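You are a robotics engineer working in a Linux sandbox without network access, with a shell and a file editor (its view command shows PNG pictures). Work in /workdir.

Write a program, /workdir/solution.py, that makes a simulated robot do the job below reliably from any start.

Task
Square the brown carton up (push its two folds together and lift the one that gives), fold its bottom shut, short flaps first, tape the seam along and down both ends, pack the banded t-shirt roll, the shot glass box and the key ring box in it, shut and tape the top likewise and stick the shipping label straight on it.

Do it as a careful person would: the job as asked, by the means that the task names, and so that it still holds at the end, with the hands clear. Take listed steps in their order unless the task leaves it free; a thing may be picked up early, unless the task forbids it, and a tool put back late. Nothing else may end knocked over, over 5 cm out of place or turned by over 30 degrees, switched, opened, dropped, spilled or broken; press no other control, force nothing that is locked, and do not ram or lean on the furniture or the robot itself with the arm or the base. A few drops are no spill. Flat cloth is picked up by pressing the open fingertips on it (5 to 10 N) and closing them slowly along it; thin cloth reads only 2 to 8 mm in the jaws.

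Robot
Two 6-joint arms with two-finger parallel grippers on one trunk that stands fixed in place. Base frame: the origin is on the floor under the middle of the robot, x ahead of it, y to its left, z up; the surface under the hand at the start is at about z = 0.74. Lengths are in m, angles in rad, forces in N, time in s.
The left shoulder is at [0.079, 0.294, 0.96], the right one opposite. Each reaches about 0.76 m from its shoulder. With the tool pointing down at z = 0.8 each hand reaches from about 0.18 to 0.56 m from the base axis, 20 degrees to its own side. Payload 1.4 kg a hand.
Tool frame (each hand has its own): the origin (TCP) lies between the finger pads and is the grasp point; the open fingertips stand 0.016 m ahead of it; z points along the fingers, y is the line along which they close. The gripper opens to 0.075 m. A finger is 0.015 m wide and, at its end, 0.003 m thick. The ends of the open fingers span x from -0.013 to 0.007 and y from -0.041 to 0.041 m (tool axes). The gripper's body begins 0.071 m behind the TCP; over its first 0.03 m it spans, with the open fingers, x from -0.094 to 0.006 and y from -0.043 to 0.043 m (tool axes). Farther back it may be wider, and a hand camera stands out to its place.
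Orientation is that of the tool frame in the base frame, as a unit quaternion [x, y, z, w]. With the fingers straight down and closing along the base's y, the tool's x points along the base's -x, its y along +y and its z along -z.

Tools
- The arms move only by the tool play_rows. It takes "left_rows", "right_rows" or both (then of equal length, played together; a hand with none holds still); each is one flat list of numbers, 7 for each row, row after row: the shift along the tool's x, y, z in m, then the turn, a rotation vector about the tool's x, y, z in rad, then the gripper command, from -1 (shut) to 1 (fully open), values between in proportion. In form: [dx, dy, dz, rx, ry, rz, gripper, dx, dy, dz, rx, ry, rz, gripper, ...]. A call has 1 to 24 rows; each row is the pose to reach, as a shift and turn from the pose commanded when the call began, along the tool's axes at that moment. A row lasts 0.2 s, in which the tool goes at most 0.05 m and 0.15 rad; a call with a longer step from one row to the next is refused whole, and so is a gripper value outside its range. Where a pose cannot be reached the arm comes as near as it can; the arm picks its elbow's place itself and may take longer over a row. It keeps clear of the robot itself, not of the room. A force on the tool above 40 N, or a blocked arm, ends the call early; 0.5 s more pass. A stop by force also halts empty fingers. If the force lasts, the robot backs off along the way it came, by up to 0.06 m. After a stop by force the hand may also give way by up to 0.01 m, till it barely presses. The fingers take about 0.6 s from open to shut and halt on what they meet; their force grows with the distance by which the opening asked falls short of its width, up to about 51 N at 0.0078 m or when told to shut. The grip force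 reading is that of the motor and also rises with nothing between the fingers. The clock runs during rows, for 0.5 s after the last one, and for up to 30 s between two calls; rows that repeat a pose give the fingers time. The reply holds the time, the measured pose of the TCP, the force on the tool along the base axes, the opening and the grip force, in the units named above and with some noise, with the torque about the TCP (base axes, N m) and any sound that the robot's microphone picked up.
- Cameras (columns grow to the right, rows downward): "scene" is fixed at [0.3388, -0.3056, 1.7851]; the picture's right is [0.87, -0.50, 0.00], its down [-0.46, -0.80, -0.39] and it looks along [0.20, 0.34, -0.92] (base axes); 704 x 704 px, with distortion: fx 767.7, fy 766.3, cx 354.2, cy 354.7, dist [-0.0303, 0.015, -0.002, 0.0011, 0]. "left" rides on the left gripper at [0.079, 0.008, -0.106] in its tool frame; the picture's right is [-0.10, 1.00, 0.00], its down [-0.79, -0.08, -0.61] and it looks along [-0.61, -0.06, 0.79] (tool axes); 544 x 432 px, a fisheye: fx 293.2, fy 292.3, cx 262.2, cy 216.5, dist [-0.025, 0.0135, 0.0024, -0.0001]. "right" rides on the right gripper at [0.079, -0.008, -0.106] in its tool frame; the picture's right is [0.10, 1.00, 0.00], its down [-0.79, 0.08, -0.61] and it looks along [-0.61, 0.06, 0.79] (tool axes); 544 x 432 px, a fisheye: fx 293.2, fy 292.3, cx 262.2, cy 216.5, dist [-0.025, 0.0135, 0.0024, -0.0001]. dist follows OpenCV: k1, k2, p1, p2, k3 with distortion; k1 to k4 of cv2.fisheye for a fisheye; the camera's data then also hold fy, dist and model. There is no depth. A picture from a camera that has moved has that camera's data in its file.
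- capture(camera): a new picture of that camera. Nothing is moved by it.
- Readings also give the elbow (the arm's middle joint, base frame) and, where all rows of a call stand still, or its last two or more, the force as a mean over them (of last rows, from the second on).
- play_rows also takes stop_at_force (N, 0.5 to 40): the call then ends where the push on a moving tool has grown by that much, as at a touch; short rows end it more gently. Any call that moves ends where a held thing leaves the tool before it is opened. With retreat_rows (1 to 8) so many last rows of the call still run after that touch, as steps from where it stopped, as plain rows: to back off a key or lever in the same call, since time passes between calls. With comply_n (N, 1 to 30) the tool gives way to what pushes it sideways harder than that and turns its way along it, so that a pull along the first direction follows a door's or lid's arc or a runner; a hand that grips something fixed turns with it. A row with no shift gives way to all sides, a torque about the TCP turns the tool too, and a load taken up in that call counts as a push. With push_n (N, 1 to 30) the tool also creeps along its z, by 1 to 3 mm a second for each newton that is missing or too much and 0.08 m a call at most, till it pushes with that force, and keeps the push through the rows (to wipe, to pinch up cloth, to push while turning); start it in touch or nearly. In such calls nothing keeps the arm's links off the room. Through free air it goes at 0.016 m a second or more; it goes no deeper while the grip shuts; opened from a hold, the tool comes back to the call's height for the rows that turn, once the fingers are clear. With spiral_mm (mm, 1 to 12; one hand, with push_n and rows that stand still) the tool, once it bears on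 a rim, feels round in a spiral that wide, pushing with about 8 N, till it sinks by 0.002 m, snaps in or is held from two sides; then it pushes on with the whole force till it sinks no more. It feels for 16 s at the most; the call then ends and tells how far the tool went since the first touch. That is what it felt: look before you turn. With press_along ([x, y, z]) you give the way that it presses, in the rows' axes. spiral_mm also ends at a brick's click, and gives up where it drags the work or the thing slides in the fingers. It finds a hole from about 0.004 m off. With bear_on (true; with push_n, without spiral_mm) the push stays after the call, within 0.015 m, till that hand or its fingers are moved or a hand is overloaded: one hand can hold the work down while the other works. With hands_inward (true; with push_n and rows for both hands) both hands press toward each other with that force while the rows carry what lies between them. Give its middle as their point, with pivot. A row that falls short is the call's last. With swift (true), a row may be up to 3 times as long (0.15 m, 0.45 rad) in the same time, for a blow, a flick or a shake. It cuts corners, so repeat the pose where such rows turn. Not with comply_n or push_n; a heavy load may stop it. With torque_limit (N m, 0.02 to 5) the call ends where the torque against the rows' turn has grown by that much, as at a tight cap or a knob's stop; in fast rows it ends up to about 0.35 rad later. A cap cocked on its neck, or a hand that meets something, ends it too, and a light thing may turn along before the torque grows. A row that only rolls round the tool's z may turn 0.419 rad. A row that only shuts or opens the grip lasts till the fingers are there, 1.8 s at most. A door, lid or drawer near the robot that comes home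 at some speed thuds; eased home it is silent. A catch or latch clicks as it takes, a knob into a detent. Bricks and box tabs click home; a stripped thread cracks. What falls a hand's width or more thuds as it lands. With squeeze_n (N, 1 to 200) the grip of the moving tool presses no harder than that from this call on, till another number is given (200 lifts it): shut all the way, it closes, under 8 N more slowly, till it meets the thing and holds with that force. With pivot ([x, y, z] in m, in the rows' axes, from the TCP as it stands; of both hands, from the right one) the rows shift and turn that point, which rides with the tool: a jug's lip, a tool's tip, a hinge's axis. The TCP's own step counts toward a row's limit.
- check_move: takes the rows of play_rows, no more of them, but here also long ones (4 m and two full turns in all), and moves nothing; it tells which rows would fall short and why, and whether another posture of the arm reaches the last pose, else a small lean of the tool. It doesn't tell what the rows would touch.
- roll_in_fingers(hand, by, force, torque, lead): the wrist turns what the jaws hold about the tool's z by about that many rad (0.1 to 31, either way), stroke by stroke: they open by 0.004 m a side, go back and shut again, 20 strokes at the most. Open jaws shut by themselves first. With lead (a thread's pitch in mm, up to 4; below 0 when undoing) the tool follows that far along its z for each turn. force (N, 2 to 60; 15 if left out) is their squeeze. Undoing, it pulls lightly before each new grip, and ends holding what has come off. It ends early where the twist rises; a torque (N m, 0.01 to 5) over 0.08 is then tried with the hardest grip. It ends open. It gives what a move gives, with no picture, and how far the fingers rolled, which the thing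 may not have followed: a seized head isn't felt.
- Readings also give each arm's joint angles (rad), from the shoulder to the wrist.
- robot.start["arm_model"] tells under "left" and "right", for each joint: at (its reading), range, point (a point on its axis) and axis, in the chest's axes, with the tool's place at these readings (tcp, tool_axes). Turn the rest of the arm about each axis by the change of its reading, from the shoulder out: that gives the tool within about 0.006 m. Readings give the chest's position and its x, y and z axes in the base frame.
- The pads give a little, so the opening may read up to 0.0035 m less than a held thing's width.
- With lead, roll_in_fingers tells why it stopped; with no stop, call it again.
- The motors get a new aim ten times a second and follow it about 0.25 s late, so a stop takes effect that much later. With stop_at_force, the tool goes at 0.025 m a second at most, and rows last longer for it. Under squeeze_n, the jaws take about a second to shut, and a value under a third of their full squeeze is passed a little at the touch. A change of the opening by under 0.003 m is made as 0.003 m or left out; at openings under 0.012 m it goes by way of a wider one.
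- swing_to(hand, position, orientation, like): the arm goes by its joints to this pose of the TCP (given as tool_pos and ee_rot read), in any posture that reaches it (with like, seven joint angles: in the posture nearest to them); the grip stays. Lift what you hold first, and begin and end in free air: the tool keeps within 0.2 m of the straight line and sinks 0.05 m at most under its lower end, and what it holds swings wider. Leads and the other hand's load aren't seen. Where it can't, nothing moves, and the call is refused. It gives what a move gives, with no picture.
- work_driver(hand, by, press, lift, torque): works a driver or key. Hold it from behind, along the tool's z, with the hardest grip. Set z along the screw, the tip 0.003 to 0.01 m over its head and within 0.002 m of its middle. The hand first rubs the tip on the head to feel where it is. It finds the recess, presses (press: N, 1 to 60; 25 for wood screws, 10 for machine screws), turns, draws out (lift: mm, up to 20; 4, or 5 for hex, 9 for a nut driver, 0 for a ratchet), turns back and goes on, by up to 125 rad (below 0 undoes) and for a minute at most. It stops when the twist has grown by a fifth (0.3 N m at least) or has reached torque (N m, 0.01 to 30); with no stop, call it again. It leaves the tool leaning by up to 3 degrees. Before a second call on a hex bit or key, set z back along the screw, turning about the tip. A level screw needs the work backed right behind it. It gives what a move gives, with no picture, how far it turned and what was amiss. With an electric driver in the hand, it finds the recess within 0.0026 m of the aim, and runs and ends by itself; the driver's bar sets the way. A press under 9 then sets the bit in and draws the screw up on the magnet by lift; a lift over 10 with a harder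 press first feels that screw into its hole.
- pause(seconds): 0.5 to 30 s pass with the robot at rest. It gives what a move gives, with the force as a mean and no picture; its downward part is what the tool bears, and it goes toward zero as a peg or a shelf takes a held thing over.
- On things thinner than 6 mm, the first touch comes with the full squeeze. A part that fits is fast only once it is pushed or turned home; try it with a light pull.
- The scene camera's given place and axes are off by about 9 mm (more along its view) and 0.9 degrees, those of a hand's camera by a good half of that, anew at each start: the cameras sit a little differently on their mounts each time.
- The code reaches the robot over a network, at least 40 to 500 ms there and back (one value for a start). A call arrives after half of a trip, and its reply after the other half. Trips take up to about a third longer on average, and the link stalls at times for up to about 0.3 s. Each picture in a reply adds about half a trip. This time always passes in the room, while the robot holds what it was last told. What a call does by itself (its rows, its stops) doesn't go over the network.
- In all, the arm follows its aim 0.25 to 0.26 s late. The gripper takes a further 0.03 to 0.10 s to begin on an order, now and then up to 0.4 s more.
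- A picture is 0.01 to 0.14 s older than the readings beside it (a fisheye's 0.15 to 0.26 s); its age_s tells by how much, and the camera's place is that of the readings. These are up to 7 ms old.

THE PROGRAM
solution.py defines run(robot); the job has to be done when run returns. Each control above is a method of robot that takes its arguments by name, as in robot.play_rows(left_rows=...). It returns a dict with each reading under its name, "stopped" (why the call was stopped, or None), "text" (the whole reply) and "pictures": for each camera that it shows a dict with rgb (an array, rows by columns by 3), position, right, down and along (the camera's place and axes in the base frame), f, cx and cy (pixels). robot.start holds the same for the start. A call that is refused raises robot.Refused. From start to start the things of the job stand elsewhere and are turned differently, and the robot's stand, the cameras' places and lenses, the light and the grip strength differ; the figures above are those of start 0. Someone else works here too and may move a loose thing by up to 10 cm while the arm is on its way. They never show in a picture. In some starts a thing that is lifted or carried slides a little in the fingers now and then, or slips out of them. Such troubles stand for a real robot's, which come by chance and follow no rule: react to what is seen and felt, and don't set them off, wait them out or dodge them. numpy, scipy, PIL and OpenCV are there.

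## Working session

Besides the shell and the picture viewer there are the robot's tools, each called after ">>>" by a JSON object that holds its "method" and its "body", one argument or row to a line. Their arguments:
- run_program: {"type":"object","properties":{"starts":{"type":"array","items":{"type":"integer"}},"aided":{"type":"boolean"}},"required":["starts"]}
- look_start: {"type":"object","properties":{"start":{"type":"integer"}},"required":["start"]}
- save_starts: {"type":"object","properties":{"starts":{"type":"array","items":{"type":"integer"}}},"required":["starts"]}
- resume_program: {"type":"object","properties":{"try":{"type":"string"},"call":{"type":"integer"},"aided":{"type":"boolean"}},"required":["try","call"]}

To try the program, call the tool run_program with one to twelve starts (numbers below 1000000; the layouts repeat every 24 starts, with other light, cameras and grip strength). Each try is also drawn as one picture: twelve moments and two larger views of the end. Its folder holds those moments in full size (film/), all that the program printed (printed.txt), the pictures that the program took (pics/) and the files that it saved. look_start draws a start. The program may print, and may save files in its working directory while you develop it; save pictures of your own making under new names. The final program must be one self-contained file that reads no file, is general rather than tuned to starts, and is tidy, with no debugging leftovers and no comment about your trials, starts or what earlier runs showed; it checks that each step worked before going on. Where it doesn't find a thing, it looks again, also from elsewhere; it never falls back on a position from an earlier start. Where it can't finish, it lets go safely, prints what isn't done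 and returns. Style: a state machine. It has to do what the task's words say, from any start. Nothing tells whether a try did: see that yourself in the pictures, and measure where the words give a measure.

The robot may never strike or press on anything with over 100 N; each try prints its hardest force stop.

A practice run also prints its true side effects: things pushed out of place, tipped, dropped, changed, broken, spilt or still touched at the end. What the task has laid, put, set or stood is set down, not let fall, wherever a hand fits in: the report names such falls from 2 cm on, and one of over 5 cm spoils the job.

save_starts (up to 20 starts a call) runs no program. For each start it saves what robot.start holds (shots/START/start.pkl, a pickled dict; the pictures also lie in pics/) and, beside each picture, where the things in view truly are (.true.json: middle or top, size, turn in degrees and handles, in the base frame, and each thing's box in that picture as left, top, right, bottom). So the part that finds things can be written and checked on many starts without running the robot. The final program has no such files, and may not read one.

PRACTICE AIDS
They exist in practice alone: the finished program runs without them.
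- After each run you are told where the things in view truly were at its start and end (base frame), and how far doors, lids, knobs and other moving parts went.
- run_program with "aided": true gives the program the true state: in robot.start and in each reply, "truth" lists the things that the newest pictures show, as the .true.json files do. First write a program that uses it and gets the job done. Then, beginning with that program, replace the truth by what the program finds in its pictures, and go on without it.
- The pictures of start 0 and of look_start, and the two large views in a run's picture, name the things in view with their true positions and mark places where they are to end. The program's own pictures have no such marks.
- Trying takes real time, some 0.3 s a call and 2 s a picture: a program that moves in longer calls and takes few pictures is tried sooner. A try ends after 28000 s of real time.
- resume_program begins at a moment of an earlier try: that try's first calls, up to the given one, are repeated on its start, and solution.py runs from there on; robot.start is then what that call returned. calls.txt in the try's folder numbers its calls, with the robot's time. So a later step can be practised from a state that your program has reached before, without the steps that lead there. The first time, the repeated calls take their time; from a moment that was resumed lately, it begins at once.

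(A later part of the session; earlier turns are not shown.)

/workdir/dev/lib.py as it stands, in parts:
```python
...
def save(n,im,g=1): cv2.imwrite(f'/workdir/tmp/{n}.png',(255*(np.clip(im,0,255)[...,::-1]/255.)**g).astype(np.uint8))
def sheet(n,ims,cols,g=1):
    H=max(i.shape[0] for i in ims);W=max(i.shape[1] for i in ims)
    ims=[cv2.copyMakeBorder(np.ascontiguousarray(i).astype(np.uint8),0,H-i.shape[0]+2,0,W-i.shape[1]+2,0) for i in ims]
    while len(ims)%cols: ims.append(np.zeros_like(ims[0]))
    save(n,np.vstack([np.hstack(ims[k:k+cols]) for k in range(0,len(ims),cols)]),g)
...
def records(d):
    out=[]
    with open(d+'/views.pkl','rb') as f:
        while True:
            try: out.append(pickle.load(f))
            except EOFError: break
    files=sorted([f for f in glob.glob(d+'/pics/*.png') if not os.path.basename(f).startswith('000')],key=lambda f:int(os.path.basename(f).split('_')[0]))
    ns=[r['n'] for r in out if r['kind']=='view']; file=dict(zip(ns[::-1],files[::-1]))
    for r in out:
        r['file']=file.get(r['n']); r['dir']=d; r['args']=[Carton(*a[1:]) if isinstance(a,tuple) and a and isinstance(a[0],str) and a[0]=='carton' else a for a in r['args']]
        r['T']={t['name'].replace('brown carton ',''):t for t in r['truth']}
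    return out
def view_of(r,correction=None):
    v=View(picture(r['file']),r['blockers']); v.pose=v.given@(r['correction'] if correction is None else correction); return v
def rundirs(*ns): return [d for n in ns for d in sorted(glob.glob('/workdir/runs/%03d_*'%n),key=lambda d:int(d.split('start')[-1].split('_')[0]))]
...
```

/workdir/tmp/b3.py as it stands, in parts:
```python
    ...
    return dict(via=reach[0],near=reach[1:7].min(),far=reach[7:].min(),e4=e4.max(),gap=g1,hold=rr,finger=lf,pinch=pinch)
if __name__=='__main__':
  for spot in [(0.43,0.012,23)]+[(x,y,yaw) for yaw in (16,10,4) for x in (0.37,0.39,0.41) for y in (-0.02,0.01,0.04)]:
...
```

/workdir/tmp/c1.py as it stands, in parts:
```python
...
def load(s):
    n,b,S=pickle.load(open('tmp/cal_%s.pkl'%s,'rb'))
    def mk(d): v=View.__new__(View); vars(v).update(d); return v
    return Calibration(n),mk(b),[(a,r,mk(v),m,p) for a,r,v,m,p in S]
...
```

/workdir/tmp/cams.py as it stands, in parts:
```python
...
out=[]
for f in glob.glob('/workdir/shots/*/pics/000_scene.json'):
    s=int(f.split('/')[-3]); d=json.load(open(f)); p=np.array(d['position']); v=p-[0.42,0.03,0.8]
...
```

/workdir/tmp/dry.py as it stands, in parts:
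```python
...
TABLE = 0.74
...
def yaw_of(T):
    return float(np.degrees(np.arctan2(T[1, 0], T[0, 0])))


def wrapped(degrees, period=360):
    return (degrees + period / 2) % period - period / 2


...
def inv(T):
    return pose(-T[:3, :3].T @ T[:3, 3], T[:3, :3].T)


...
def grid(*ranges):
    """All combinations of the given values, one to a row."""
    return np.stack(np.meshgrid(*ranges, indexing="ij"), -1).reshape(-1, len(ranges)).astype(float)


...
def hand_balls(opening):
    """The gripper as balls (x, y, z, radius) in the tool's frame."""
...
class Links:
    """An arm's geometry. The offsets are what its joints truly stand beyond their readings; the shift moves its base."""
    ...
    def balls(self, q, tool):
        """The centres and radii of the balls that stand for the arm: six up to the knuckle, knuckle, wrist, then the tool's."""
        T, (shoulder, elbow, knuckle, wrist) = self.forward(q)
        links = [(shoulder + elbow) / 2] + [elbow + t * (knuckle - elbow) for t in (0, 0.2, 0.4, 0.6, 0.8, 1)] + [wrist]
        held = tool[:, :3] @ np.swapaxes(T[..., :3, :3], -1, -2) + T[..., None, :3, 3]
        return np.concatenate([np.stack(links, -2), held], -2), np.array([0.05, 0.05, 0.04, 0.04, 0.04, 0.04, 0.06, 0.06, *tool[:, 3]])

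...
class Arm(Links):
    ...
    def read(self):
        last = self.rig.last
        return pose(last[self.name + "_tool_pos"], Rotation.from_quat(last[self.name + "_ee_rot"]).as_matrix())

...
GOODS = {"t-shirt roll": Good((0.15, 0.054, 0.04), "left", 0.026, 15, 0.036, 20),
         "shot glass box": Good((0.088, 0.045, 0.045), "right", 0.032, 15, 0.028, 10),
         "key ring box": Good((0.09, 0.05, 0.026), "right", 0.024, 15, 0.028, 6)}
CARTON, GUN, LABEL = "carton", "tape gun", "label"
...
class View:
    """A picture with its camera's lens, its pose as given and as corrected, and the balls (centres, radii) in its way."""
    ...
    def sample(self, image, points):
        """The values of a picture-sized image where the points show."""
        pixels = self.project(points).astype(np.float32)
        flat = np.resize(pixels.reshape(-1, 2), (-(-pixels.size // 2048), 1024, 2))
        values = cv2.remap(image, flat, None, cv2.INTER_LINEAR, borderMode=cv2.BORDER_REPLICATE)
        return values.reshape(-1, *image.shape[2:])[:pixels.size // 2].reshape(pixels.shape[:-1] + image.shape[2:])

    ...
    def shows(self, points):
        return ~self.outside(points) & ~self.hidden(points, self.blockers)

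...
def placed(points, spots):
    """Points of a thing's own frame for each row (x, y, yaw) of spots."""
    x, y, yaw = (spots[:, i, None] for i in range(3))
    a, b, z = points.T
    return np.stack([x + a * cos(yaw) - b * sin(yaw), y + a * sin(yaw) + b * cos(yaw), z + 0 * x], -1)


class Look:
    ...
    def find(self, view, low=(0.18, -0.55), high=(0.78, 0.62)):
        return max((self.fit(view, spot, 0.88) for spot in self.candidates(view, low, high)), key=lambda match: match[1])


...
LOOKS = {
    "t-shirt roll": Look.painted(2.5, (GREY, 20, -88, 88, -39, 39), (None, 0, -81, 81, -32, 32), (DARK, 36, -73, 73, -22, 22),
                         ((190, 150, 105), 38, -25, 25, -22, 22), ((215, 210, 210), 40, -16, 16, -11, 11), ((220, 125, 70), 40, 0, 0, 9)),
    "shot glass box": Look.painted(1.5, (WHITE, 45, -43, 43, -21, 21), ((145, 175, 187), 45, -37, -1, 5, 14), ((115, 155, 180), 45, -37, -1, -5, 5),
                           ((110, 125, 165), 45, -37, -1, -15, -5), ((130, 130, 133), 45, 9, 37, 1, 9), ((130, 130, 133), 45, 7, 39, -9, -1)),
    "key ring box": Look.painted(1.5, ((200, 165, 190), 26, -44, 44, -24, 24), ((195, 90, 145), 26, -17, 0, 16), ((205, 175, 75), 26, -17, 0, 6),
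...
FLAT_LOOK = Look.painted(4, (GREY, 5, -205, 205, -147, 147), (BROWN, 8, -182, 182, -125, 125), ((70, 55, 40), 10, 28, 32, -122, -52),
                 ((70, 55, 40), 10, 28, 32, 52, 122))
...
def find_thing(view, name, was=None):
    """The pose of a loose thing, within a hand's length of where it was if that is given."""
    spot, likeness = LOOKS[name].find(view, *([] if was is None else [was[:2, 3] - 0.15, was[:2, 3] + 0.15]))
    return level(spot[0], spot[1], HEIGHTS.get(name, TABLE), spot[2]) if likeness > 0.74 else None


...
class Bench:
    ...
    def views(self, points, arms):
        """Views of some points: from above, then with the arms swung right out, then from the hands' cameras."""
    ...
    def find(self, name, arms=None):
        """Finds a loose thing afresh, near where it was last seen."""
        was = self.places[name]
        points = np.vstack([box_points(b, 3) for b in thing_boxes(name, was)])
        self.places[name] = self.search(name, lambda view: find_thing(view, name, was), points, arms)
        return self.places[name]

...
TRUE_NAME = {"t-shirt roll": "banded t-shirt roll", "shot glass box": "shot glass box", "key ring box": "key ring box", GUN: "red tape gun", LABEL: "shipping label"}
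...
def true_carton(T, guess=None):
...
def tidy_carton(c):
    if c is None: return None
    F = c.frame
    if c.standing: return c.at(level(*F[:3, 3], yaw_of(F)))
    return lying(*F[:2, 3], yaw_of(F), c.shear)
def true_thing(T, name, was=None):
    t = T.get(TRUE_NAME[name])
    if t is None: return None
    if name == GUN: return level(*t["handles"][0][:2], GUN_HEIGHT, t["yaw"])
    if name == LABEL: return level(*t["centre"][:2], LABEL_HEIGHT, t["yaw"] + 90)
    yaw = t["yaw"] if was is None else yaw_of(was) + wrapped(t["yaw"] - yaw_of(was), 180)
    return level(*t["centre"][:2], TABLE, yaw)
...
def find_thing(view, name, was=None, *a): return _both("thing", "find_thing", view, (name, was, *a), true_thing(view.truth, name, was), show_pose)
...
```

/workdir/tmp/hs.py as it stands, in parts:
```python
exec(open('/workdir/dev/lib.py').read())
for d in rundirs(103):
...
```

```bash
cd /workdir; grep -n -B22 -A3 "TROUBLE tape" runs/103_start15/log.txt | cut -c1-200; grep -n -B12 "TROUBLE place_flat" runs/103_start21/log.txt | cut -c1-170;  grep -n -B16 "TROUBLE place_flat" runs/103_start18/log.txt | cut -c1-170
```

```text
77-== shut_long #227 t=491
78-  #228 scene find_thing tape gun [0.516 0.268 0.769] yaw 69.5 (0.4s)
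79-  #229 scene find_carton c [0.375 0.07  0.865] yaw 73.8 up 1.00 shear 3 flaps [87. 45. 86. -2.] | off [-0.7 -2.4 -1.3] 0.4 shear 0 flaps [-1.  0.  2. -1.] (1.3s)
80-fold right 3 (np.float64(0.0), 40, 1)
81-  #239 scene find_carton c [0.428 0.01  0.865] yaw 23.5 up 1.00 shear 3 flaps [86. 42. 88. -5.] | off [-0.8 -2.1 -1.2] -0.3 shear 0 flaps [-2. -1.  4. -4.] (1.1s)
82-fold right 3 (-0.093, 62, 1)
83-  #249 scene find_carton c [0.43  0.007 0.865] yaw 23.8 up 1.00 shear 1 flaps [86. 38. 86. 32.] | off [ 0.  -2.8 -1.3] -0.0 shear 1 flaps [ 1.  1.  1. -1.] (1.1s)
84-  check shut #256 c [0.433 0.004 0.866] yaw 25.0 up 1.00 shear 0 flaps [90. 90. 90. 89.] 
85-  #260 scene find_held_shut c [0.432 0.004 0.865] yaw 24.6 up 1.00 shear 0 flaps [90. 90. 90. 90.] | off [-2.  -0.4 -1.3] -0.4 shear -0 flaps [ 0. -0.  0. -0.] (0.3s)
86-== tape #260 t=571
87-  #263 left still_there tape gun 0.85 [ 4.3  2.6 -0.2]
88-  #268 gun_grip: roller off [ 4.3 -0.7 -6.8]
89-top 0.0048
90-  #271 gun_grip: roller off [ 4.  -0.8 -6.1]
91-   >> #272 heard: rip
92-  check wall #273 c [0.433 0.005 0.866] yaw 24.9 up 1.00 shear 0 flaps [90. 90. 90. 90.] true roller [-119.   -3.  -43.]
93-roller [-114.853  -41.496] 1
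94-   >> #274 heard: rip, snap, rip
95-  edge [28.943 12.983]
96-   >> #275 heard: rip
97-  check top #276 c [0.433 0.005 0.866] yaw 24.9 up 1.00 shear 0 flaps [90. 90. 90. 90.] true roller [-69.  -6.  13.]
98-roller [-65.054  11.994] 4
99:** TROUBLE tape #277 the tape does not take hold ['tape:1994', 'up_near_end:1511', 'expect:1484']
100-   >> #284 heard: snap
101-== close #288 t=631
102-  #291 scene find_carton c [0.431 0.004 0.865] yaw 24.9 up 1.00 shear 1 flaps [90. 73. 90. 90.] | off [-1.9 -1.1 -1. ] -0.1 shear 0 flaps [  0. -17.   1.  13.] (1.1s)
35-  #106 scene find_carton c [0.501 0.042 0.747] yaw 93.1 up 0.00 shear 88 flaps [ 0. -0.  0.  0.] | off [-3.3  0.   0.4] 0.0 shear -0 flaps [ 0. -0.  0.  0.] (0.6s)
36-opening room -0.3006 1.3
37-  #114 scene find_carton c [0.499 0.043 0.75 ] yaw 92.8 up 0.00 shear 85 flaps [0. 0. 0. 0.] | off [-4.7  0.3  3.5] -0.2 shear -3 flaps [0. 0. 0. 0.] (0.6s)
38-opening room -0.3196 1.3
39-  #122 scene find_carton c [0.497 0.043 0.75 ] yaw 92.8 up 0.00 shear 85 flaps [0. 0. 0. 0.] | off [-4.2  0.4  3.5] 0.0 shear -3 flaps [0. 0. 0. 0.] (0.6s)
40-opening room -0.3168 1.3
41-  #130 scene find_carton c [0.494 0.041 0.75 ] yaw 93.3 up 0.00 shear 85 flaps [0. 0. 0. 0.] | off [-4.4  0.4  3.5] 0.0 shear -3 flaps [0. 0. 0. 0.] (0.6s)
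42-opening room -0.3293 1.3
43-  #138 scene find_carton c [0.493 0.042 0.75 ] yaw 93.0 up 0.00 shear 85 flaps [ 0.  0. -0.  0.] | off [-4.4  0.3  3.5] -0.1 shear -3 flaps [ 0.  0. -0.  0.] (0.6s)
44-opening room -0.3494 1.3
45-  #146 scene find_carton c [0.492 0.042 0.75 ] yaw 92.9 up 0.00 shear 85 flaps [0. 0. 0. 0.] | off [-4.7  0.1  3.7] -0.3 shear -3 flaps [0. 0. 0. 0.] (0.6s)
46-opening room -0.3545 1.3
47:** TROUBLE place_flat #151 the flat carton does not follow the fingers ['place_flat:1718']
35-  #106 scene find_carton c [0.361 0.033 0.751] yaw -18.2 up 0.00 shear 84 flaps [-0.  0.  0. -0.] | off [-1.1 -1.4  5.3] 0.2 shear -4 flaps [-0.  0.  0. -0.] (0.5s)
36-opening room -5.3317 0.952
37-  #114 scene find_carton c [0.466 0.042 0.747] yaw 17.4 up 0.00 shear 87 flaps [-0.  0.  0. -0.] (0.5s)
38-opening room -3.0595 0.952
39-  #122 scene find_carton c [0.462 0.042 0.751] yaw 61.9 up 0.00 shear 84 flaps [0. 0. 0. 0.] | off [-1.2 -1.   5.2] -0.1 shear -4 flaps [0. 0. 0. 0.] (0.6s)
40-opening room 0.1402 0.952
41-  #130 scene find_carton c [0.465 0.041 0.751] yaw 62.7 up 0.00 shear 84 flaps [-0.  0.  0.  0.] | off [-1.2 -1.1  5.3] -0.4 shear -4 flaps [-0.  0.  0.  0.] (0.5s)
42-opening room 0.4084 0.952
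43-  #138 scene find_carton c [0.466 0.041 0.751] yaw 62.8 up 0.00 shear 84 flaps [-0.  0.  0.  0.] | off [-1.5 -1.4  5.3] -0.3 shear -4 flaps [-0.  0.  0.  0.] (0.5s)
44-opening room 0.4512 0.952
45-  #146 scene find_carton c [0.466 0.041 0.751] yaw 62.9 up 0.00 shear 84 flaps [-0.  0.  0.  0.] | off [-1.5 -1.4  5.3] -0.2 shear -4 flaps [-0.  0.  0.  0.] (0.6s)
46-opening room 0.4635 0.952
47-  #154 scene find_carton c [0.466 0.041 0.751] yaw 62.9 up 0.00 shear 84 flaps [-0.  0.  0.  0.] | off [-2.2 -1.1  5.3] -0.7 shear -4 flaps [-0.  0.  0.  0.] (0.5s)
48-opening room 0.4807 0.952
49-  #162 scene find_carton c [0.466 0.041 0.751] yaw 63.0 up 0.00 shear 84 flaps [-0.  0.  0.  0.] | off [-2.4 -0.9  5.3] -0.9 shear -4 flaps [-0.  0.  0.  0.] (0.5s)
50-opening room 0.5029 0.952
51:** TROUBLE place_flat #167 the flat carton does not follow the fingers ['place_flat:1718']
```

```bash
cd /workdir; for s in 21 18; do sed -n '/== place_flat/,/== prise/p' runs/103_start$s/log.txt | grep -v "opening room" | cut -c1-75 | tr -s ' ' | cut -d' ' -f2,5-9,13 | tr '\n' '|'; echo; done; grep -E "^#(9[0-9]|10[0-9]|11[0-3]) " runs/103_start21/moves.txt | cut -c1-150; dev/pic 103:21 3 1 98 106 146
```

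```text
place_flat|#90 c [0.514 0.052 0.746] yaw shear|#98 c [0.501 0.042 0.749] yaw shear|#106 c [0.501 0.042 0.747] yaw shear|#114 c [0.499 0.043 0.75 ] 0.00|#122 c [0.497 0.043 0.75 ] 0.00|#130 c [0.494 0.041 0.75 ] 0.00|#138 c [0.493 0.042 0.75 ] 0.00|#146 c [0.492 0.042 0.75 ] 0.00|TROUBLE the flat carton does not ['pl|place_flat|#160 c [0.491 0.042 0.75 ] 0.00|#168 c [0.491 0.042 0.75 ] 0.00|#176 c [0.479 0.023 0.75 ] 0.00|#184 c [0.477 0.017 0.751] yaw shear|prise|
place_flat|#106 c [0.361 0.033 0.751] yaw shear|#114 c [0.466 0.042 0.747] yaw shear|#122 c [0.462 0.042 0.751] yaw shear|#130 c [0.465 0.041 0.751] yaw shear|#138 c [0.466 0.041 0.751] yaw shear|#146 c [0.466 0.041 0.751] yaw shear|#154 c [0.466 0.041 0.751] yaw shear|#162 c [0.466 0.041 0.751] yaw shear|TROUBLE the flat carton does not ['pl|place_flat|#176 c [0.466 0.04 0.751] yaw shear|#184 c [0.467 0.04 0.751] yaw shear|#192 c [0.467 0.04 0.751] yaw shear|#200 c [0.467 0.04 0.751] yaw shear|#208 c [0.467 0.04 0.751] yaw shear|#216 c [0.467 0.04 0.751] yaw shear|prise|
#91 place_flat 1717 l 12 at [473 155 802] F [-3  1  0] q [0.22 0.83 0.   1.38 0.79 1.35 0.26] gap 0.0
#92 place_flat 1717 r 13 at [548 -49 803] F [-3 -1  1] q [0.43 1.03 0.   0.97 0.74 1.5  0.51] gap 0.0
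#93 place_flat 1717 l 8 at [476 155 763] F [-1  0  6] q [0.22 0.9  0.   1.4  0.69 1.35 0.26] gap 0.0
#93 place_flat 1717 r 8 at [549 -51 764] F [-3 -2  6] q [0.42 1.09 0.   1.02 0.63 1.5  0.51] gap 0.0
#94 place_flat 1717 l 15 at [501 136 765] F [-4  4  5] q [0.26 1.04 0.   1.13 0.85 1.39 0.29] gap 0.0
#94 place_flat 1717 r 15 at [442 -82 764] F [3 3 3] q [0.47 0.66 0.   1.86 0.19 1.54 0.55] gap 0.0 STRAIN [ -4  25  30 107   3 -16] 42
#95 place_flat 1717 l 5 at [500 137 805] F [ 0  0 -1] q [0.26 0.98 0.   1.08 0.97 1.39 0.29] gap 0.0
#95 place_flat 1717 r 5 at [439 -83 807] F [ 0  0 -2] q [0.47 0.55 0.   1.82 0.33 1.54 0.56] gap 0.0
#96 place_flat 1708 l 11 at [ 296  300 1000] F [4 0 3] q [-0.01 -0.24  0.    1.95  1.14  1.56  0.  ] gap 0.0
#97 place_flat 1708 r 11 at [ 313 -301  994] F [2 2 1] q [ 0.01 -0.23  0.    1.94  1.08  1.61  0.04] gap 0.0
#99 place_flat 1717 l 10 at [476 151 800] F [-2  1  0] q [0.23 0.94 0.   1.19 0.96 1.33 0.24] gap 0.0
#100 place_flat 1717 r 12 at [523 -68 803] F [0 0 0] q [0.39 1.08 0.   0.88 0.94 1.42 0.45] gap 0.0
#101 place_flat 1717 l 8 at [480 151 763] F [ 0 -1  7] q [0.23 1.01 0.   1.21 0.86 1.33 0.24] gap 0.0
#101 place_flat 1717 r 8 at [522 -67 763] F [-4 -3  6] q [0.4  1.13 0.   0.94 0.84 1.43 0.46] gap 0.0
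#102 place_flat 1717 l 11 at [486 144 764] F [3 5 8] q [0.25 1.09 0.   1.04 1.   1.36 0.26] gap 0.0
#102 place_flat 1717 r 11 at [461 -86 764] F [4 1 4] q [0.41 0.81 0.   1.55 0.49 1.44 0.48] gap 0.0 STRAIN [  5  33  22 102   8 -11] 40
#103 place_flat 1717 l 5 at [487 147 803] F [-7  1 -1] q [0.24 1.04 0.   0.98 1.12 1.36 0.26] gap 0.0
#103 place_flat 1717 r 5 at [459 -87 806] F [-1 -1 -2] q [0.41 0.73 0.   1.52 0.61 1.44 0.48] gap 0.0
#104 place_flat 1708 l 10 at [ 300  299 1003] F [1 0 2] q [ 0.   -0.22  0.    1.92  1.14  1.56  0.  ] gap 0.0
#105 place_flat 1708 r 11 at [ 315 -302  993] F [2 0 0] q [ 0.01 -0.22  0.    1.94  1.07  1.61  0.04] gap 0.0
#107 place_flat 1717 l 10 at [477 150 799] F [-3  1  0] q [0.23 0.94 0.   1.19 0.96 1.33 0.24] gap 0.0
#108 place_flat 1717 r 12 at [523 -65 807] F [4 1 0] q [0.4  1.08 0.   0.87 0.95 1.42 0.45] gap 0.0
#109 place_flat 1717 l 8 at [481 150 763] F [-1  1  6] q [0.23 1.01 0.   1.21 0.86 1.33 0.24] gap 0.0
#109 place_flat 1717 r 8 at [521 -66 763] F [1 0 6] q [0.4  1.12 0.   0.95 0.83 1.43 0.46] gap 0.0
#110 place_flat 1717 l 11 at [486 144 764] F [3 4 8] q [0.25 1.09 0.   1.05 0.99 1.36 0.26] gap 0.0
#110 place_flat 1717 r 11 at [463 -85 764] F [4 2 4] q [0.41 0.82 0.   1.53 0.5  1.44 0.47] gap 0.0 STRAIN [ 5 22 44 90 12 -9] 42
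#111 place_flat 1717 l 5 at [486 146 804] F [-5  1 -2] q [0.24 1.03 0.   1.   1.1  1.36 0.26] gap 0.0
#111 place_flat 1717 r 5 at [463 -86 805] F [-2 -1 -3] q [0.41 0.75 0.   1.48 0.63 1.44 0.47] gap 0.0
#112 place_flat 1708 l 10 at [ 299  300 1002] F [0 0 0] q [-0.   -0.22  0.    1.93  1.14  1.56  0.  ] gap 0.0
#113 place_flat 1708 r 11 at [ 313 -302  994] F [5 1 4] q [ 0.01 -0.23  0.    1.95  1.08  1.61  0.04] gap 0.0
```

View /workdir/tmp/a.png

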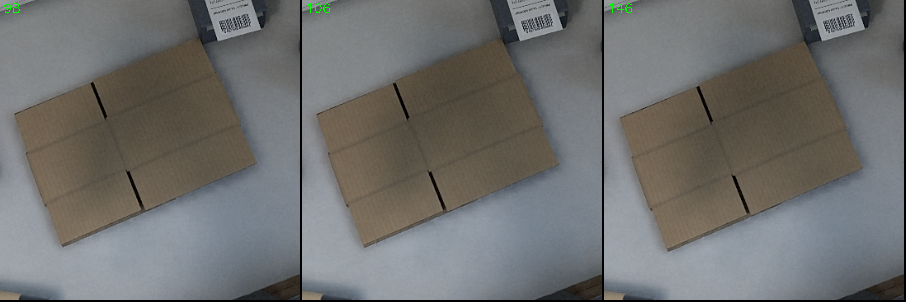

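```bash
cd /workdir; grep -E "^#(12[5-7]|13[3-4]|17[9]|180) " runs/103_start18/moves.txt | cut -c1-120; for d in runs/103_* runs/087_*; do echo -n "${d##*start}: "; sed -n '/== place_flat/,/== prise/p' $d/log.txt | grep -E "find_carton|opening room" | sed 's/\[ /[/; s/ \]/]/' | awk '/find_carton/{printf "%s %s %s ",$5,$6,$9} /opening room/{printf "(%.1f/%.1f) | ",$3,$4}' | cut -c1-200; echo; done | grep -v '^$'
```

```text
#125 place_flat 1717 l 8 at [467 153 764] F [-1  1  5] q [0.24 0.88 0.   1.44 0.68 1.35 0.3 ] gap 0.0
#125 place_flat 1717 r 8 at [461 -68 765] F [-1 -1  7] q [0.42 0.97 0.   1.28 0.75 1.35 0.47] gap 0.0
#126 place_flat 1717 l 7 at [469 150 764] F [-3  2  5] q [0.25 0.88 0.   1.43 0.69 1.35 0.3 ] gap 0.0
#126 place_flat 1717 r 7 at [469 -71 765] F [-13  -4   5] q [0.4  1.02 0.   1.18 0.82 1.35 0.46] gap 0.0
#127 place_flat 1717 l 5 at [469 153 806] F [ 2 -1 -4] q [0.24 0.81 0.   1.38 0.82 1.35 0.3 ] gap 0.0
#127 place_flat 1717 r 5 at [467 -71 806] F [-8 -3 -1] q [0.4  0.96 0.   1.13 0.94 1.35 0.46] gap 0.0
#133 place_flat 1717 l 8 at [470 151 763] F [0 0 5] q [0.24 0.89 0.   1.43 0.69 1.35 0.3 ] gap 0.0
#133 place_flat 1717 r 8 at [465 -69 766] F [ 1 -1  6] q [0.41 0.98 0.   1.25 0.76 1.35 0.46] gap 0.0
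#134 place_flat 1717 l 7 at [470 150 763] F [-2  3  4] q [0.25 0.89 0.   1.42 0.69 1.35 0.3 ] gap 0.0
#134 place_flat 1717 r 7 at [469 -72 766] F [-4 -2  6] q [0.4  1.01 0.   1.18 0.82 1.36 0.46] gap 0.0
#179 place_flat 1717 l 8 at [470 150 763] F [1 0 5] q [0.25 0.89 0.   1.42 0.7  1.35 0.3 ] gap 0.0
#179 place_flat 1717 r 8 at [466 -69 766] F [-1 -1  6] q [0.41 0.99 0.   1.24 0.77 1.35 0.47] gap 0.0
#180 place_flat 1717 l 7 at [470 149 764] F [-2  2  4] q [0.25 0.9  0.   1.42 0.7  1.35 0.3 ] gap 0.0
#180 place_flat 1717 r 7 at [469 -71 766] F [-4 -1  4] q [0.4  1.01 0.   1.19 0.81 1.35 0.46] gap 0.0
1: [0.528 0.081 72.7 (0.3/1.3) | [0.475 0.082 74.2 (1.2/1.3) | 
14: [0.462 0.099 92.0 (0.2/1.3) | [0.469 0.062 70.8 (1.3/1.3) | 
15: [0.5 -0.051 89.5 (-0.0/1.3) | [0.46 -0.027 85.7 (1.0/1.3) | 
16: [0.516 0.019 94.0 (0.1/1.3) | [0.475 0.035 80.1 (0.9/1.3) | 
18: [0.361 0.033 -18.2 (-5.3/1.0) | [0.466 0.042 17.4 (-3.1/1.0) | [0.462 0.042 61.9 (0.1/1.0) | [0.465 0.041 62.7 (0.4/1.0) | [0.466 0.041 62.8 (0.5/1.0) | [0.466 0.041 62.9 (0.5/1.0) | [0.466 0.041 62.9
19: [0.317 0.002 64.0 (-2.5/1.3) | [0.465 0.02 69.6 (1.3/1.3) | 
2: [0.477 -0.012 106.1 (-2.1/1.3) | [0.469 -0.009 68.5 (1.1/1.3) | 
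20: [0.496 0.021 89.4 (-0.2/1.2) | [0.469 -0.003 67.2 (1.2/1.2) | 
21: [0.514 0.052 111.0 (-4.1/1.3) | [0.501 0.042 93.1 (-0.3/1.3) | [0.501 0.042 93.1 (-0.3/1.3) | [0.499 0.043 92.8 (-0.3/1.3) | [0.497 0.043 92.8 (-0.3/1.3) | [0.494 0.041 93.3 (-0.3/1.3) | [0.493 0.042 
23: 
5: [0.476 0.117 93.9 (0.1/0.9) | [0.47 0.111 89.7 (-0.4/0.9) | [0.468 0.111 90.3 (-0.4/0.9) | [0.466 0.11 90.7 (-0.4/0.9) | [0.456 0.086 77.7 (0.3/0.9) | [0.457 0.077 68.0 (0.9/0.9) | 
7: [0.507 -0.015 89.3 (-2.0/0.1) | [0.444 -0.002 77.6 (-0.2/0.1) | 
1: [0.528 0.081 72.7 (0.3/1.3) | [0.478 0.08 72.1 (1.2/1.3) | 
10: [0.418 -0.025 80.4 (-0.3/1.3) | [0.451 -0.037 80.4 (1.1/1.3) | 
11: [0.484 0.018 82.0 (0.5/1.3) | [0.479 0.015 67.8 (1.3/1.3) | 
12: [0.491 -0.092 82.0 (0.8/1.1) | 
13: [0.525 0.101 81.8 (0.4/1.3) | [0.479 0.1 77.4 (1.3/1.3) | 
17: [0.417 -0.027 48.1 (-1.9/0.9) | [0.447 -0.041 79.5 (0.7/0.9) | 
2: [0.476 -0.012 106.1 (-2.1/1.3) | [0.467 -0.008 69.0 (1.1/1.3) | 
22: [0.48 0.055 67.4 (0.8/1.3) | [0.473 0.044 64.9 (1.1/1.3) | 
24: [0.521 0.057 62.4 (1.2/1.3) | [0.554 0.091 61.6 [0.567 0.114 61.6 [0.362 0.067 72.6 [0.361 0.067 72.6 [0.361 0.068 72.6 [0.36 0.066 71.1 [0.362 0.066 70.5 [0.363 0.066 70.3 [0.363 0.066 70.3 [0.369 0.
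27: [0.507 -0.058 98.4 (-1.4/1.3) | [0.465 -0.047 86.1 (0.7/1.3) | [0.463 -0.041 80.5 (1.2/1.3) | 
4: [0.516 0.057 119.4 (-8.1/1.3) | [0.481 0.054 73.9 (1.3/1.3) | 
6: [0.516 0.172 167.5 (-25.6/1.1) | [0.452 0.098 122.1 (-6.6/1.1) | [0.455 0.097 93.2 (0.2/1.1) | [0.456 0.096 67.4 (1.2/1.1) | 
```

```bash
cd /workdir; sed -n 216,360p src/2_arms.py; cat src/6_calibration.py
```

```text
class Arm(Links):
    """An arm that is moved by true tool poses in the base frame, with its give under loads and pushes allowed for."""

    def __init__(self, rig, name, side):
        super().__init__(side)
        self.rig, self.name, self.other, self.load, self.held = rig, name, None, Load(), None
        self.jaws, self.sent, self.goal, self.push = self.opening, self.read, self.at, ORIGIN

    def take_aim(self):
        """Gives the arm its aim as a pose rather than a step, since a stopped call leaves it unknown."""
        try:
            self.rig.last = self.rig.robot.swing_to(hand=self.name, position=self.sent[:3, 3].tolist(), like=list(self.rig.last[self.name + "_joint angles"]),
                                                    orientation=Rotation.from_matrix(self.sent[:3, :3]).as_quat().tolist())
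        except self.rig.robot.Refused:
            self.sent, self.goal, self.push = self.read, self.at, ORIGIN

    def adopt(self, links):
        self.offsets, self.base = links.offsets, links.base
        self.goal = self.true_pose(self.sent)

    @property
    def read(self):
        last = self.rig.last
        return pose(last[self.name + "_tool_pos"], Rotation.from_quat(last[self.name + "_ee_rot"]).as_matrix())

    @property
    def at(self):
        return self.true_pose(self.read)

    @property
    def opening(self):
        return self.rig.last[self.name + "_finger_gap"]

    @property
    def tool(self):
        return np.vstack([hand_balls(max(self.opening, self.jaws)), self.load.balls])

    def shape(self, T=None):
        return self.balls(self.solve(self.at if T is None else T)[0], self.tool)

    def aim(self, T, push):
        """The pose to ask for so that the tool is at T while it bears its load and exerts the push."""
        q, load = self.solve(T)[0], self.load
        nearby = self.forward(q + np.vstack([np.zeros(6), 1e-5 * np.eye(6)]))[0]
        work = (nearby @ [*load.middle, 1])[:, 2] * load.weight + (nearby @ [*load.point, 1])[:, :3] @ push
        return Links(self.side).forward(q + (work[1:] - work[0]) / 1e-5 / JOINT_STIFFNESS)[0]

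    def move(self, way, push=None, **options):
        self.rig.go({self: way}, push=None if push is None else {self: push}, **options)

    def grip(self, width, squeeze=200):
        """Sets the jaws and returns the opening that they come to. A springy thing may halt the call; it is then repeated."""
        goal, self.jaws = self.goal, width
        try:
            self.move(goal, hold=4, squeeze_n=squeeze)
        except Trouble:
            self.move(goal, hold=3, squeeze_n=squeeze)
        return self.opening

    def settle(self, goal, rounds=1):
        """Takes out what friction and load have left between the tool and a place."""
        for _ in range(rounds):
            miss = goal[:3, 3] - self.at[:3, 3]
            if np.linalg.norm(miss) > 0.0015:
                self.move(moved(self.goal, np.clip(miss, -0.015, 0.015)), step=0.006)

    def travel(self, goal, room, width=None, margin=0.02):
        """Goes to a pose through free air and sets the jaws on the way."""
        if self.reach(goal) < -0.02:
            raise Trouble(f"the {self.name} hand cannot reach")
        if width is not None:
            self.jaws = width
        centres, radii = self.other.shape()
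        radii[1:4] += GUARDED_ELBOW
        q, cut = find_way(self, self.goal, goal, self.tool, replace(room, other_arm=(centres, radii)), margin)
        if cut > 0.8 * margin:
            raise Trouble(f"the {self.name} arm finds no free way")
        self.push = ORIGIN
        self.rig.play({self: thinned([self.goal, *self.forward(q[1:-1])[0], goal]) + [goal]})


class Rig:
    """The link to the robot, which plays the moves of one arm or of both."""

    def __init__(self, robot):
        self.robot, self.last, self.sounds = robot, robot.start, []
        self.arms = left, right = Arm(self, "left", 1.0), Arm(self, "right", -1.0)
        left.other, right.other = right, left

    def play(self, paths, pushes=None, **options):
        """Plays equally long lists of poses, one for each arm that moves."""
        count = len(next(iter(paths.values())))
        pushes = pushes or {arm: [arm.push] * count for arm in paths}
        table, before = [], {arm: arm.sent for arm in paths}
        for k in range(count):
            aims = {arm: arm.aim(paths[arm][k], pushes[arm][k]) for arm in paths}
            n = int(max(max(d / 0.049, a / 8.45) for d, a in (apart(before[arm], aims[arm]) for arm in paths))) + 1
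            table += [{arm: blend(before[arm], aims[arm], (i + 1) / n) for arm in paths} for i in range(n)]
            before = aims
        for part in np.array_split(np.arange(len(table)), -(-len(table) // 24)):
            rows = {}
            for arm in paths:
                grip = np.clip(2 * arm.jaws / WIDE_OPEN - 1, -1, 1)
                steps = [inv(arm.sent) @ table[k][arm] for k in part]
                rows[arm.name + "_rows"] = [round(float(v), 6) for D in steps
                                            for v in (*D[:3, 3], *Rotation.from_matrix(D[:3, :3]).as_rotvec(), grip)]
            try:
                self.last = self.robot.play_rows(**rows, **options)
            except self.robot.Refused as refusal:
                raise Trouble(f"a move was refused: {refusal}") from None
            self.sounds += re.findall(r"\w+", " ".join(re.findall(r"heard: (.*)", self.last["text"])))
            for arm in paths:
                arm.sent, arm.goal, arm.push = table[part[-1]][arm], paths[arm][-1], pushes[arm][-1]
            if trouble := self.last["stopped"] or ("out of reach" in self.last["text"] and "a pose was out of reach"):
                for arm in paths:
                    arm.sent, arm.goal, arm.push = arm.aim(arm.at, ORIGIN), arm.at, ORIGIN
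                for arm in self.arms:
                    arm.take_aim()
                raise Trouble(trouble)

    def go(self, ways, step=0.04, turn=8.0, hold=0, push=None, **options):
        """Moves arms together through their poses, by at most `step` and `turn` a row, and adds `hold` rows at rest.

        `push` gives for an arm the force to exert at each of its poses, or one force for all; it stays until changed."""
        push = push or {}
        ways = {arm: np.reshape(ways.get(arm, arm.goal), (-1, 4, 4)) for arm in self.arms if arm in ways or arm in push}
        legs = max(len(way) for way in ways.values())
        ways = {arm: [arm.goal, *way, *[way[-1]] * (legs - len(way))] for arm, way in ways.items()}
        forces = {arm: [arm.push, *np.broadcast_to(push.get(arm, arm.push), (legs, 3))] for arm in ways}
        paths, pushes = {arm: [] for arm in ways}, {arm: [] for arm in ways}
        for k in range(legs):
            gaps = [apart(way[k], way[k + 1]) for way in ways.values()]
            change = max(np.linalg.norm(f[k + 1] - f[k]) for f in forces.values())
            n = max(1, int(np.ceil(max(change / 3, *(max(d / step, a / turn) for d, a in gaps)) - 1e-6)))
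            shares = [(i + 1) / n for i in range(n)] + [1.0] * (hold if k == legs - 1 else 0)
            for arm, way in ways.items():
                paths[arm] += [blend(way[k], way[k + 1], t) for t in shares]
                pushes[arm] += [forces[arm][k] + t * (forces[arm][k + 1] - forces[arm][k]) for t in shares]
        self.play(paths, pushes, **options)

    def picture(self, camera):
        return self.robot.capture(camera=camera)["pictures"][camera]


# ------------------------------------------------------------------------------------------------------- calibration

# Patches that are easy to know again, as (x, y, height, half length, half width) in mm in the thing's frame.
LANDMARKS = {"t-shirt roll": [(0, 0, 39, 32, 15)], "shot glass box": [(0, 0, 45, 42, 20)], "key ring box": [(0, 0, 26, 43, 22)],
             GUN: [(127, 27, 55, 44, 44)], LABEL: [(-22, 0, 75, 30, 46), (38, 0, 75, 30, 46)],
             CARTON: [(x, y, z, 28, 28) for x, z in ((180, 4), (30, 12), (-180, 8)) for y in (-115, 115)]}


def landmarks(view, places):
    """The patches that a view shows on the things, each as its middle and its look about that middle."""
    marks = []
    for name, T in places.items():
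        for x, y, z, half_length, half_width in np.array(LANDMARKS[name]) / 1000:
            middle = np.array([*apply(T, [x, y, 0])[:2], TABLE + z])
            points = middle + grid(np.arange(-half_length, half_length, 0.003), np.arange(-half_width, half_width, 0.003), [0]) @ T[:3, :3].T
            if view.shows(points).all():
                marks.append((middle, Look(points - middle * [1, 1, 0], view.sample(view.tones, points))))
    return marks


def track(view, middle, look, span):
    """The pixel where a landmark shows, up to `span` from where it should."""
    def likeness(spots):
        return look.likeness(view, placed(look.points, spots))

    spots = grid(*[c + np.arange(-span, span + 0.001, 0.004) for c in middle[:2]], [0])
    if view.outside(middle, 10) or (view.eye - middle) @ UP < 0.4 * np.linalg.norm(view.eye - middle):
        return None
    spot, score = polish(likeness, spots[np.argmax(likeness(spots))], (0.002, 0.002, 3), 3)
    if score > 0.6 and view.shows(placed(look.points, spot[None])).mean() > 0.95:
        return view.project([*spot[:2], middle[2]])
    return None


class Calibration:
    """How the cameras sit on their mounts and how far the arms are from their readings. Each of its numbers counts in
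    units of the error that is to be expected."""

    SCENE = np.array([0.009, 0.009, 0.014, 0.013, 0.013, 0.013])
    MOUNT = np.array([0.004, 0.004, 0.004, 0.006, 0.006, 0.006])
    JOINTS, SAG = np.radians([0.4, 0.4, 0.4, 3.5, 0.5, 3.5]), np.radians([0, 0.6, 0.1, 0, -0.6, 0])
    BASE = 0.0015

    def __init__(self, numbers=np.zeros(36)):
        def nudge(change):
            return pose(change[:3], Rotation.from_rotvec(change[3:]).as_matrix())

        self.numbers, self.scene, self.mounts, self.links = numbers, nudge(self.SCENE * numbers[:6]), {}, {}
        for side, own in ((1.0, numbers[6:21]), (-1.0, numbers[21:])):
            # However the joints are off, the tool is about where it is read while it points down ahead of its shoulder.
            home, offsets = pose([0.35, 0.3 * side, 0.85], DOWN), self.SAG + self.JOINTS * own[6:12]
            shift = home[:3, 3] - Links(side, offsets).true_pose(home)[:3, 3] + self.BASE * own[12:]
            self.mounts[side], self.links[side] = nudge(self.MOUNT * own[:6]), Links(side, offsets, shift)

    def correct(self, view, side=None, read=None):
        """Sets a view's pose; for a hand's camera it takes the arm's side and the tool's pose as read."""
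        if side is None:
            view.pose = view.given @ self.scene
        else:
            view.pose = self.links[side].true_pose(read) @ inv(read) @ view.given @ self.mounts[side]
        return view

    def place(self, scene, seen):
        """Where a point of known height lies that the scene camera, taken as given, puts at `seen`."""
        camera = scene.given @ self.scene
        ray = camera[:3, :3] @ apply(inv(scene.given), seen)
        return camera[:3, 3] + ray * (seen[2] - camera[2, 3]) / ray[2]

    def misses(self, scene, sightings):
        """By how much the landmarks are missed in the hands' cameras, at their distance."""
        misses = []
        for side, read, view, marks, pixels in sightings:
            points = np.array([self.place(scene, mark) for mark in marks])
            self.correct(view, side, read)
            misses.append((view.project(points) - pixels) / view.focal * np.linalg.norm(points - view.eye, axis=1, keepdims=True))
        return np.vstack(misses)

    def fitted(self, scene, sightings, noise):
        def residuals(numbers):
            off = Calibration(numbers).misses(scene, sightings) / noise
            square = (off ** 2).sum(1, keepdims=True) + 1e-9
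            return np.concatenate([(off * np.sqrt(6 * np.log1p(square / 6) / square)).ravel(), numbers])

        return Calibration(least_squares(residuals, self.numbers, max_nfev=30).x)


def calibrated(scene, marks, hand_views):
    """Fits the calibration to the landmarks, which it looks for ever closer in the views from the hands."""
    fit = Calibration()
    for span, noise in ((0.06, 0.005), (0.016, 0.002)):
        sightings = []
        for side, read, view in hand_views:
            found = [(middle, track(fit.correct(view, side, read), fit.place(scene, middle), look, span)) for middle, look in marks]
            found = [pair for pair in found if pair[1] is not None]
            if found:
                sightings.append((side, read, view, *zip(*found)))
        if min(sum(sighting[0] == side for sighting in sightings) for side in (1, -1)) < 5:
            raise Trouble("the hands' cameras do not find the landmarks")
        fit = fit.fitted(scene, sightings, noise)
    misses = np.linalg.norm(fit.misses(scene, sightings), axis=1)
    note("calibration", len(marks), len(misses), np.percentile(1000 * misses, [50, 90]), [np.degrees(l.offsets).round(1) for l in fit.links.values()])
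    if np.median(misses) > 0.004:
        raise Trouble("the cameras and the arms do not agree")
    return fit


class Eyes:
    """The three cameras, brought into line with the arms."""

    def __init__(self, rig):
        self.rig, self.calibration, self.last = rig, Calibration(), None

    def scene(self):
        centres, radii = zip(*[arm.shape() for arm in self.rig.arms])
        self.last = self.calibration.correct(View(self.rig.picture("scene"), (np.vstack(centres), np.hstack(radii) + 0.008)))
        return self.last

    def hand(self, arm):
        picture = self.rig.picture(arm.name)
        centres, radii = zip([part[8:22] for part in arm.shape()], arm.other.shape())
        return self.calibration.correct(View(picture, (np.vstack(centres), np.hstack(radii))), arm.side, arm.read)

    def hidden(self, points, arm, T=None):
        """The share of the points that an arm hides from the scene camera."""
        centres, radii = arm.shape(T)
        return self.last.hidden(points, (centres, radii + 0.008)).mean()
```

```bash
cd /workdir; ls dev; cat > dev/tshots.py <<'E'
exec(open('/workdir/dev/lib.py').read())
from multiprocessing import Pool
def shot(s):
    st=pickle.load(open('/workdir/shots/%d/start.pkl'%s,'rb'))
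    C,Rr=[],[]
    for n,side in SIDE.items():
        L=Links(side); c,r=L.balls(np.array(st[n+'_joint angles'])[[0,1,3,4,5,6]],hand_balls(0.075)); C.append(c); Rr.append(r)
    v=View(st['pictures']['scene'],(np.vstack(C),np.hstack(Rr)+0.008))
    T={}
    for cam in ('left','right','scene'):
        t=json.load(open('/workdir/shots/%d/pics/000_%s.true.json'%(s,cam))); t=t if isinstance(t,list) else t.get('things',t)
        T.update({x['name'].replace('brown carton ',''):x for x in t})
    return v,T
def one(s):
    v,T=shot(s); out=[]
    for n in LOOKS:
        t=true_thing(T,n); sp,l=LOOKS[n].find(v); f=find_thing(v,n)
        vis=None if t is None else v.shows(placed(LOOKS[n].points,np.array([[*t[:2,3],yaw_of(t)]]))[0]).mean()
        e=None if t is None or sp is None else np.array([1000*np.hypot(*(sp[:2]-t[:2,3])),abs(wrapped(sp[2]-yaw_of(t),180 if n in GOODS else 360))])
        out.append((s,n,vis,l,e,f is not None))
    sp,l=FLAT_LOOK.find(v,(0.25,-0.2),(0.68,0.3)); t=tidy_carton(true_carton(T))
    if t is not None:
        t=t.frame; vis=v.shows(placed(FLAT_LOOK.points,np.array([[*t[:2,3],yaw_of(t)]]))[0]).mean()
        out.append((s,'flat',vis,l,None if sp is None else np.array([1000*np.hypot(*(sp[:2]-t[:2,3])),abs(wrapped(sp[2]-yaw_of(t)))]),l>0.5))
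    return out
if __name__=='__main__':
    S=[int(a) for a in sys.argv[1:]] or sorted(int(os.path.basename(d)) for d in glob.glob('/workdir/shots/*'))
    cv2.setNumThreads(1)
    with Pool(2) as p: R=sum(p.map(one,S),[])
    pickle.dump(R,open('/workdir/tmp/tshots.pkl','wb'))
    for n in (*LOOKS,'flat'):
        r=[x for x in R if x[1]==n]; good=[x for x in r if x[2] is not None and x[2]>0.9]
        print(n,len(good),'likeness',np.percentile([x[3] for x in good],[0,5,50]).round(2),'err',np.percentile([x[4] for x in good if x[4] is not None],[50,90,100],axis=0).round().T.tolist())
        for x in r:
            wrong=x[4] is not None and (x[4][0]>50 or x[4][1]>5)
            if (x[5] and wrong) or (x[2] is not None and x[2]>0.9 and (not x[5] or x[3]<(0.82 if n!='flat' else 0.6))): print('    ',x[0],'vis %.2f l %.2f'%(x[2],x[3]),None if x[4] is None else x[4].round(),x[5])
        print('     best false',sorted([round(x[3],2) for x in r if x[4] is not None and x[4][0]>60])[-4:])
E
time python3 dev/tshots.py
```

```text
build
cam.py
cmap
crop.py
dbg.py
dry
dryall
dryrun
e1.py
e10.py
e11.py
e12.py
e13.py
e14.py
e15.py
e16.py
e17.py
e18.py
e19.py
e2.py
e20.py
e21.py
e22.py
e23.py
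e24.py
e25.py
e26.py
e27.py
e28.py
e29.py
e3.py
e30.py
e31.py
e32.py
e33.py
e34.py
e35.py
e36.py
e37.py
e38.py
e39.py
e4.py
e40.py
e41.py
e42.py
e43.py
e44.py
e5.py
e6.py
e7.py
e8.py
e9.py
ed.py
flaps.py
gun.py
harness.py
kin.py
last
lib.py
mk.sh
mont.py
off.py
pic
plan.py
rig.py
show
st
steps.py
tc.py
tcar.py
vc
x_arm.py
t-shirt roll 20 likeness [0.77 0.8  0.89] err [[11.0, 19.0, 31.0], [1.0, 1.0, 2.0]]
     15 vis 1.00 l 0.81 [15.  2.] True
     210 vis 1.00 l 0.80 [12.  1.] True
     218 vis 1.00 l 0.77 [31.  0.] True
     best false [0.56, 0.56, 0.58, 0.59]
shot glass box 75 likeness [0.77 0.79 0.83] err [[12.0, 23.0, 30.0], [1.0, 1.0, 3.0]]
     0 vis 1.00 l 0.80 [7. 1.] True
     2 vis 1.00 l 0.80 [12.  0.] True
     6 vis 1.00 l 0.81 [15.  1.] True
     12 vis 1.00 l 0.81 [12.  2.] True
     17 vis 1.00 l 0.82 [9. 1.] True
     18 vis 1.00 l 0.82 [22.  0.] True
     21 vis 1.00 l 0.82 [7. 0.] True
     203 vis 1.00 l 0.82 [9. 0.] True
     207 vis 1.00 l 0.80 [7. 0.] True
     210 vis 1.00 l 0.77 [18.  3.] True
     215 vis 1.00 l 0.81 [13.  0.] True
     216 vis 1.00 l 0.82 [5. 2.] True
     219 vis 1.00 l 0.82 [12.  1.] True
     222 vis 1.00 l 0.78 [13.  1.] True
     238 vis 1.00 l 0.82 [16.  1.] True
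     242 vis 1.00 l 0.80 [23.  2.] True
     243 vis 1.00 l 0.80 [13.  0.] True
     245 vis 1.00 l 0.82 [5. 0.] True
     246 vis 1.00 l 0.80 [30.  0.] True
     248 vis 1.00 l 0.82 [20.  1.] True
     253 vis 1.00 l 0.77 [30.  1.] True
     254 vis 1.00 l 0.77 [5. 0.] True
     257 vis 0.95 l 0.81 [23.  1.] True
     best false [0.57, 0.58, 0.69, 0.72]
key ring box 68 likeness [0.79 0.86 0.9 ] err [[13.0, 23.0, 30.0], [0.0, 1.0, 6.0]]
     15 vis 1.00 l 0.81 [23.  1.] True
     255 vis 0.98 l 0.79 [29.  6.] True
     best false [0.45, 0.45, 0.46, 0.48]Traceback (most recent call last):
  File "/workdir/dev/tshots.py", line 33, in <module>
    print(n,len(good),'likeness',np.percentile([x[3] for x in good],[0,5,50]).round(2),'err',np.percentile([x[4] for x in good if x[4] is not None],[50,90,100],axis=0).round().T.tolist())
                                 ~~~~~~~~~~~~~^^^^^^^^^^^^^^^^^^^^^^^^^^^^^^^
    return _quantile_unchecked(
        a, q, axis, out, overwrite_input, method, keepdims, weights)
    return _ureduce(a,
                    func=_quantile_ureduce_func,
    ...<5 lines>...
                    overwrite_input=overwrite_input,
                    method=method)
    r = func(a, **kwargs)
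    result = _quantile(arr,
                       quantiles=q,
    ...<2 lines>...
                       out=out,
                       weights=wgt)
    slices_having_nans = np.isnan(arr[-1, ...])
                                  ~~~^^^^^^^^^
IndexError: index -1 is out of bounds for axis 0 with size 0

real	6m51.481s
user	12m21.099s
sys	0m52.682s
```

```bash
cd /workdir; cat > tmp/layouts.py <<'E'
exec(open('/workdir/dev/lib.py').read())
L={k:{} for k in range(24)}
for f in glob.glob('/workdir/shots/*/pics/*.true.json'):
    t=json.load(open(f)); t=t if isinstance(t,list) else t.get('things',t)
    L[int(f.split('/')[-3])%24].update({x['name'].replace('brown carton ',''):x for x in t})
for d in rundirs(82,84,86,87,103):
    if not os.path.exists(d+'/views.pkl'): continue
    for r in records(d):
        if r['state'] in ('calibrate','survey'):
            for k,x in r['T'].items(): L[int(d.split('start')[-1])%24].setdefault(k,x)
pickle.dump(L,open('/workdir/dev/layouts.pkl','wb'))
print([(k,[n for n in TRUE_NAME.values() if n not in L[k]]) for k in L if any(n not in L[k] for n in TRUE_NAME.values())])
R=pickle.load(open('/workdir/tmp/tshots.pkl','rb'))
for n in (GUN,LABEL,'flat'):
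    print(n,sorted((round(x[3],2),x[0],None if x[2] is None else round(x[2],2)) for x in R if x[1]==n and (x[2] is None or x[2]>0.85))[:14])
E
python3 tmp/layouts.py | sed 's/np.float64//g'
cat > tmp/avg.py <<'E'
exec(open('/workdir/dev/lib.py').read())
ims=[]
for name,z,hx,hy in (('shot glass box',0.045,0.052,0.03),('key ring box',0.026,0.052,0.03),('t-shirt roll',0.039,0.09,0.04)):
    acc=[]
    for d in rundirs(87,103):
        r=[r for r in records(d) if r['kind']=='find_thing' and r['args'][0]==name and r['camera']=='scene' and r['state']=='survey'][0]
        v=view_of(r); t=true_thing(r['T'],name)
        if t is None: continue
        sp,l=LOOKS[name].find(v,t[:2,3]-0.02,t[:2,3]+0.02)
        xs,ys=np.arange(-hx,hx,0.0005),np.arange(-hy,hy,0.0005)
        acc.append(v.sample(v.tones,placed(grid(xs,ys,[TABLE+z]),np.array([sp]))[0]).reshape(len(xs),len(ys),3))
    acc=np.array(acc); acc-=acc[:,30:-30,25:-25].mean((1,2),keepdims=True)-acc[:,30:-30,25:-25].mean((0,1,2))
    m=acc.mean(0); np.save('/workdir/tmp/avg_%s.npy'%name[:3],m)
    mix=np.array([[1/3,1/3,1/3],[2,-2,0],[1,1,-2]]); rgb=np.exp(m@np.linalg.inv(mix).T)-10
    ims.append(cv2.resize(rgb.transpose(1,0,2)[::-1],None,fx=2.5,fy=2.5))
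sheet('a',ims[:2],2)
E
python3 tmp/avg.py
```

```text
[]
tape gun [(-1.0, 210, None), (-1.0, 224, None), (-1.0, 238, None), (-1.0, 246, None), (0.63, 19, None), (0.64, 13, None), (0.64, 21, None), (0.64, 63, None), (0.64, 227, None), (0.64, 259, None), (0.65, 8, None), (0.65, 200, None), (0.65, 237, None), (0.65, 248, None)]
label [(0.87, 234, (1.0)), (0.88, 0, (1.0)), (0.88, 255, (0.99)), (0.88, 256, (1.0)), (0.9, 210, (1.0)), (0.91, 201, (1.0)), (0.91, 220, (1.0)), (0.91, 241, (1.0)), (0.92, 15, (1.0)), (0.92, 18, (1.0)), (0.92, 39, (1.0)), (0.92, 217, (1.0)), (0.92, 224, (1.0)), (0.92, 233, (1.0))]
flat [(0.55, 2, (0.86)), (0.56, 235, (0.87)), (0.57, 210, (0.99)), (0.61, 211, (0.93)), (0.63, 248, (0.86)), (0.64, 259, (0.87)), (0.65, 18, (1.0)), (0.66, 19, (0.91)), (0.66, 200, (0.88)), (0.66, 205, (0.85)), (0.67, 12, (0.87)), (0.67, 15, (0.88)), (0.68, 17, (0.91)), (0.68, 217, (0.99))]
```

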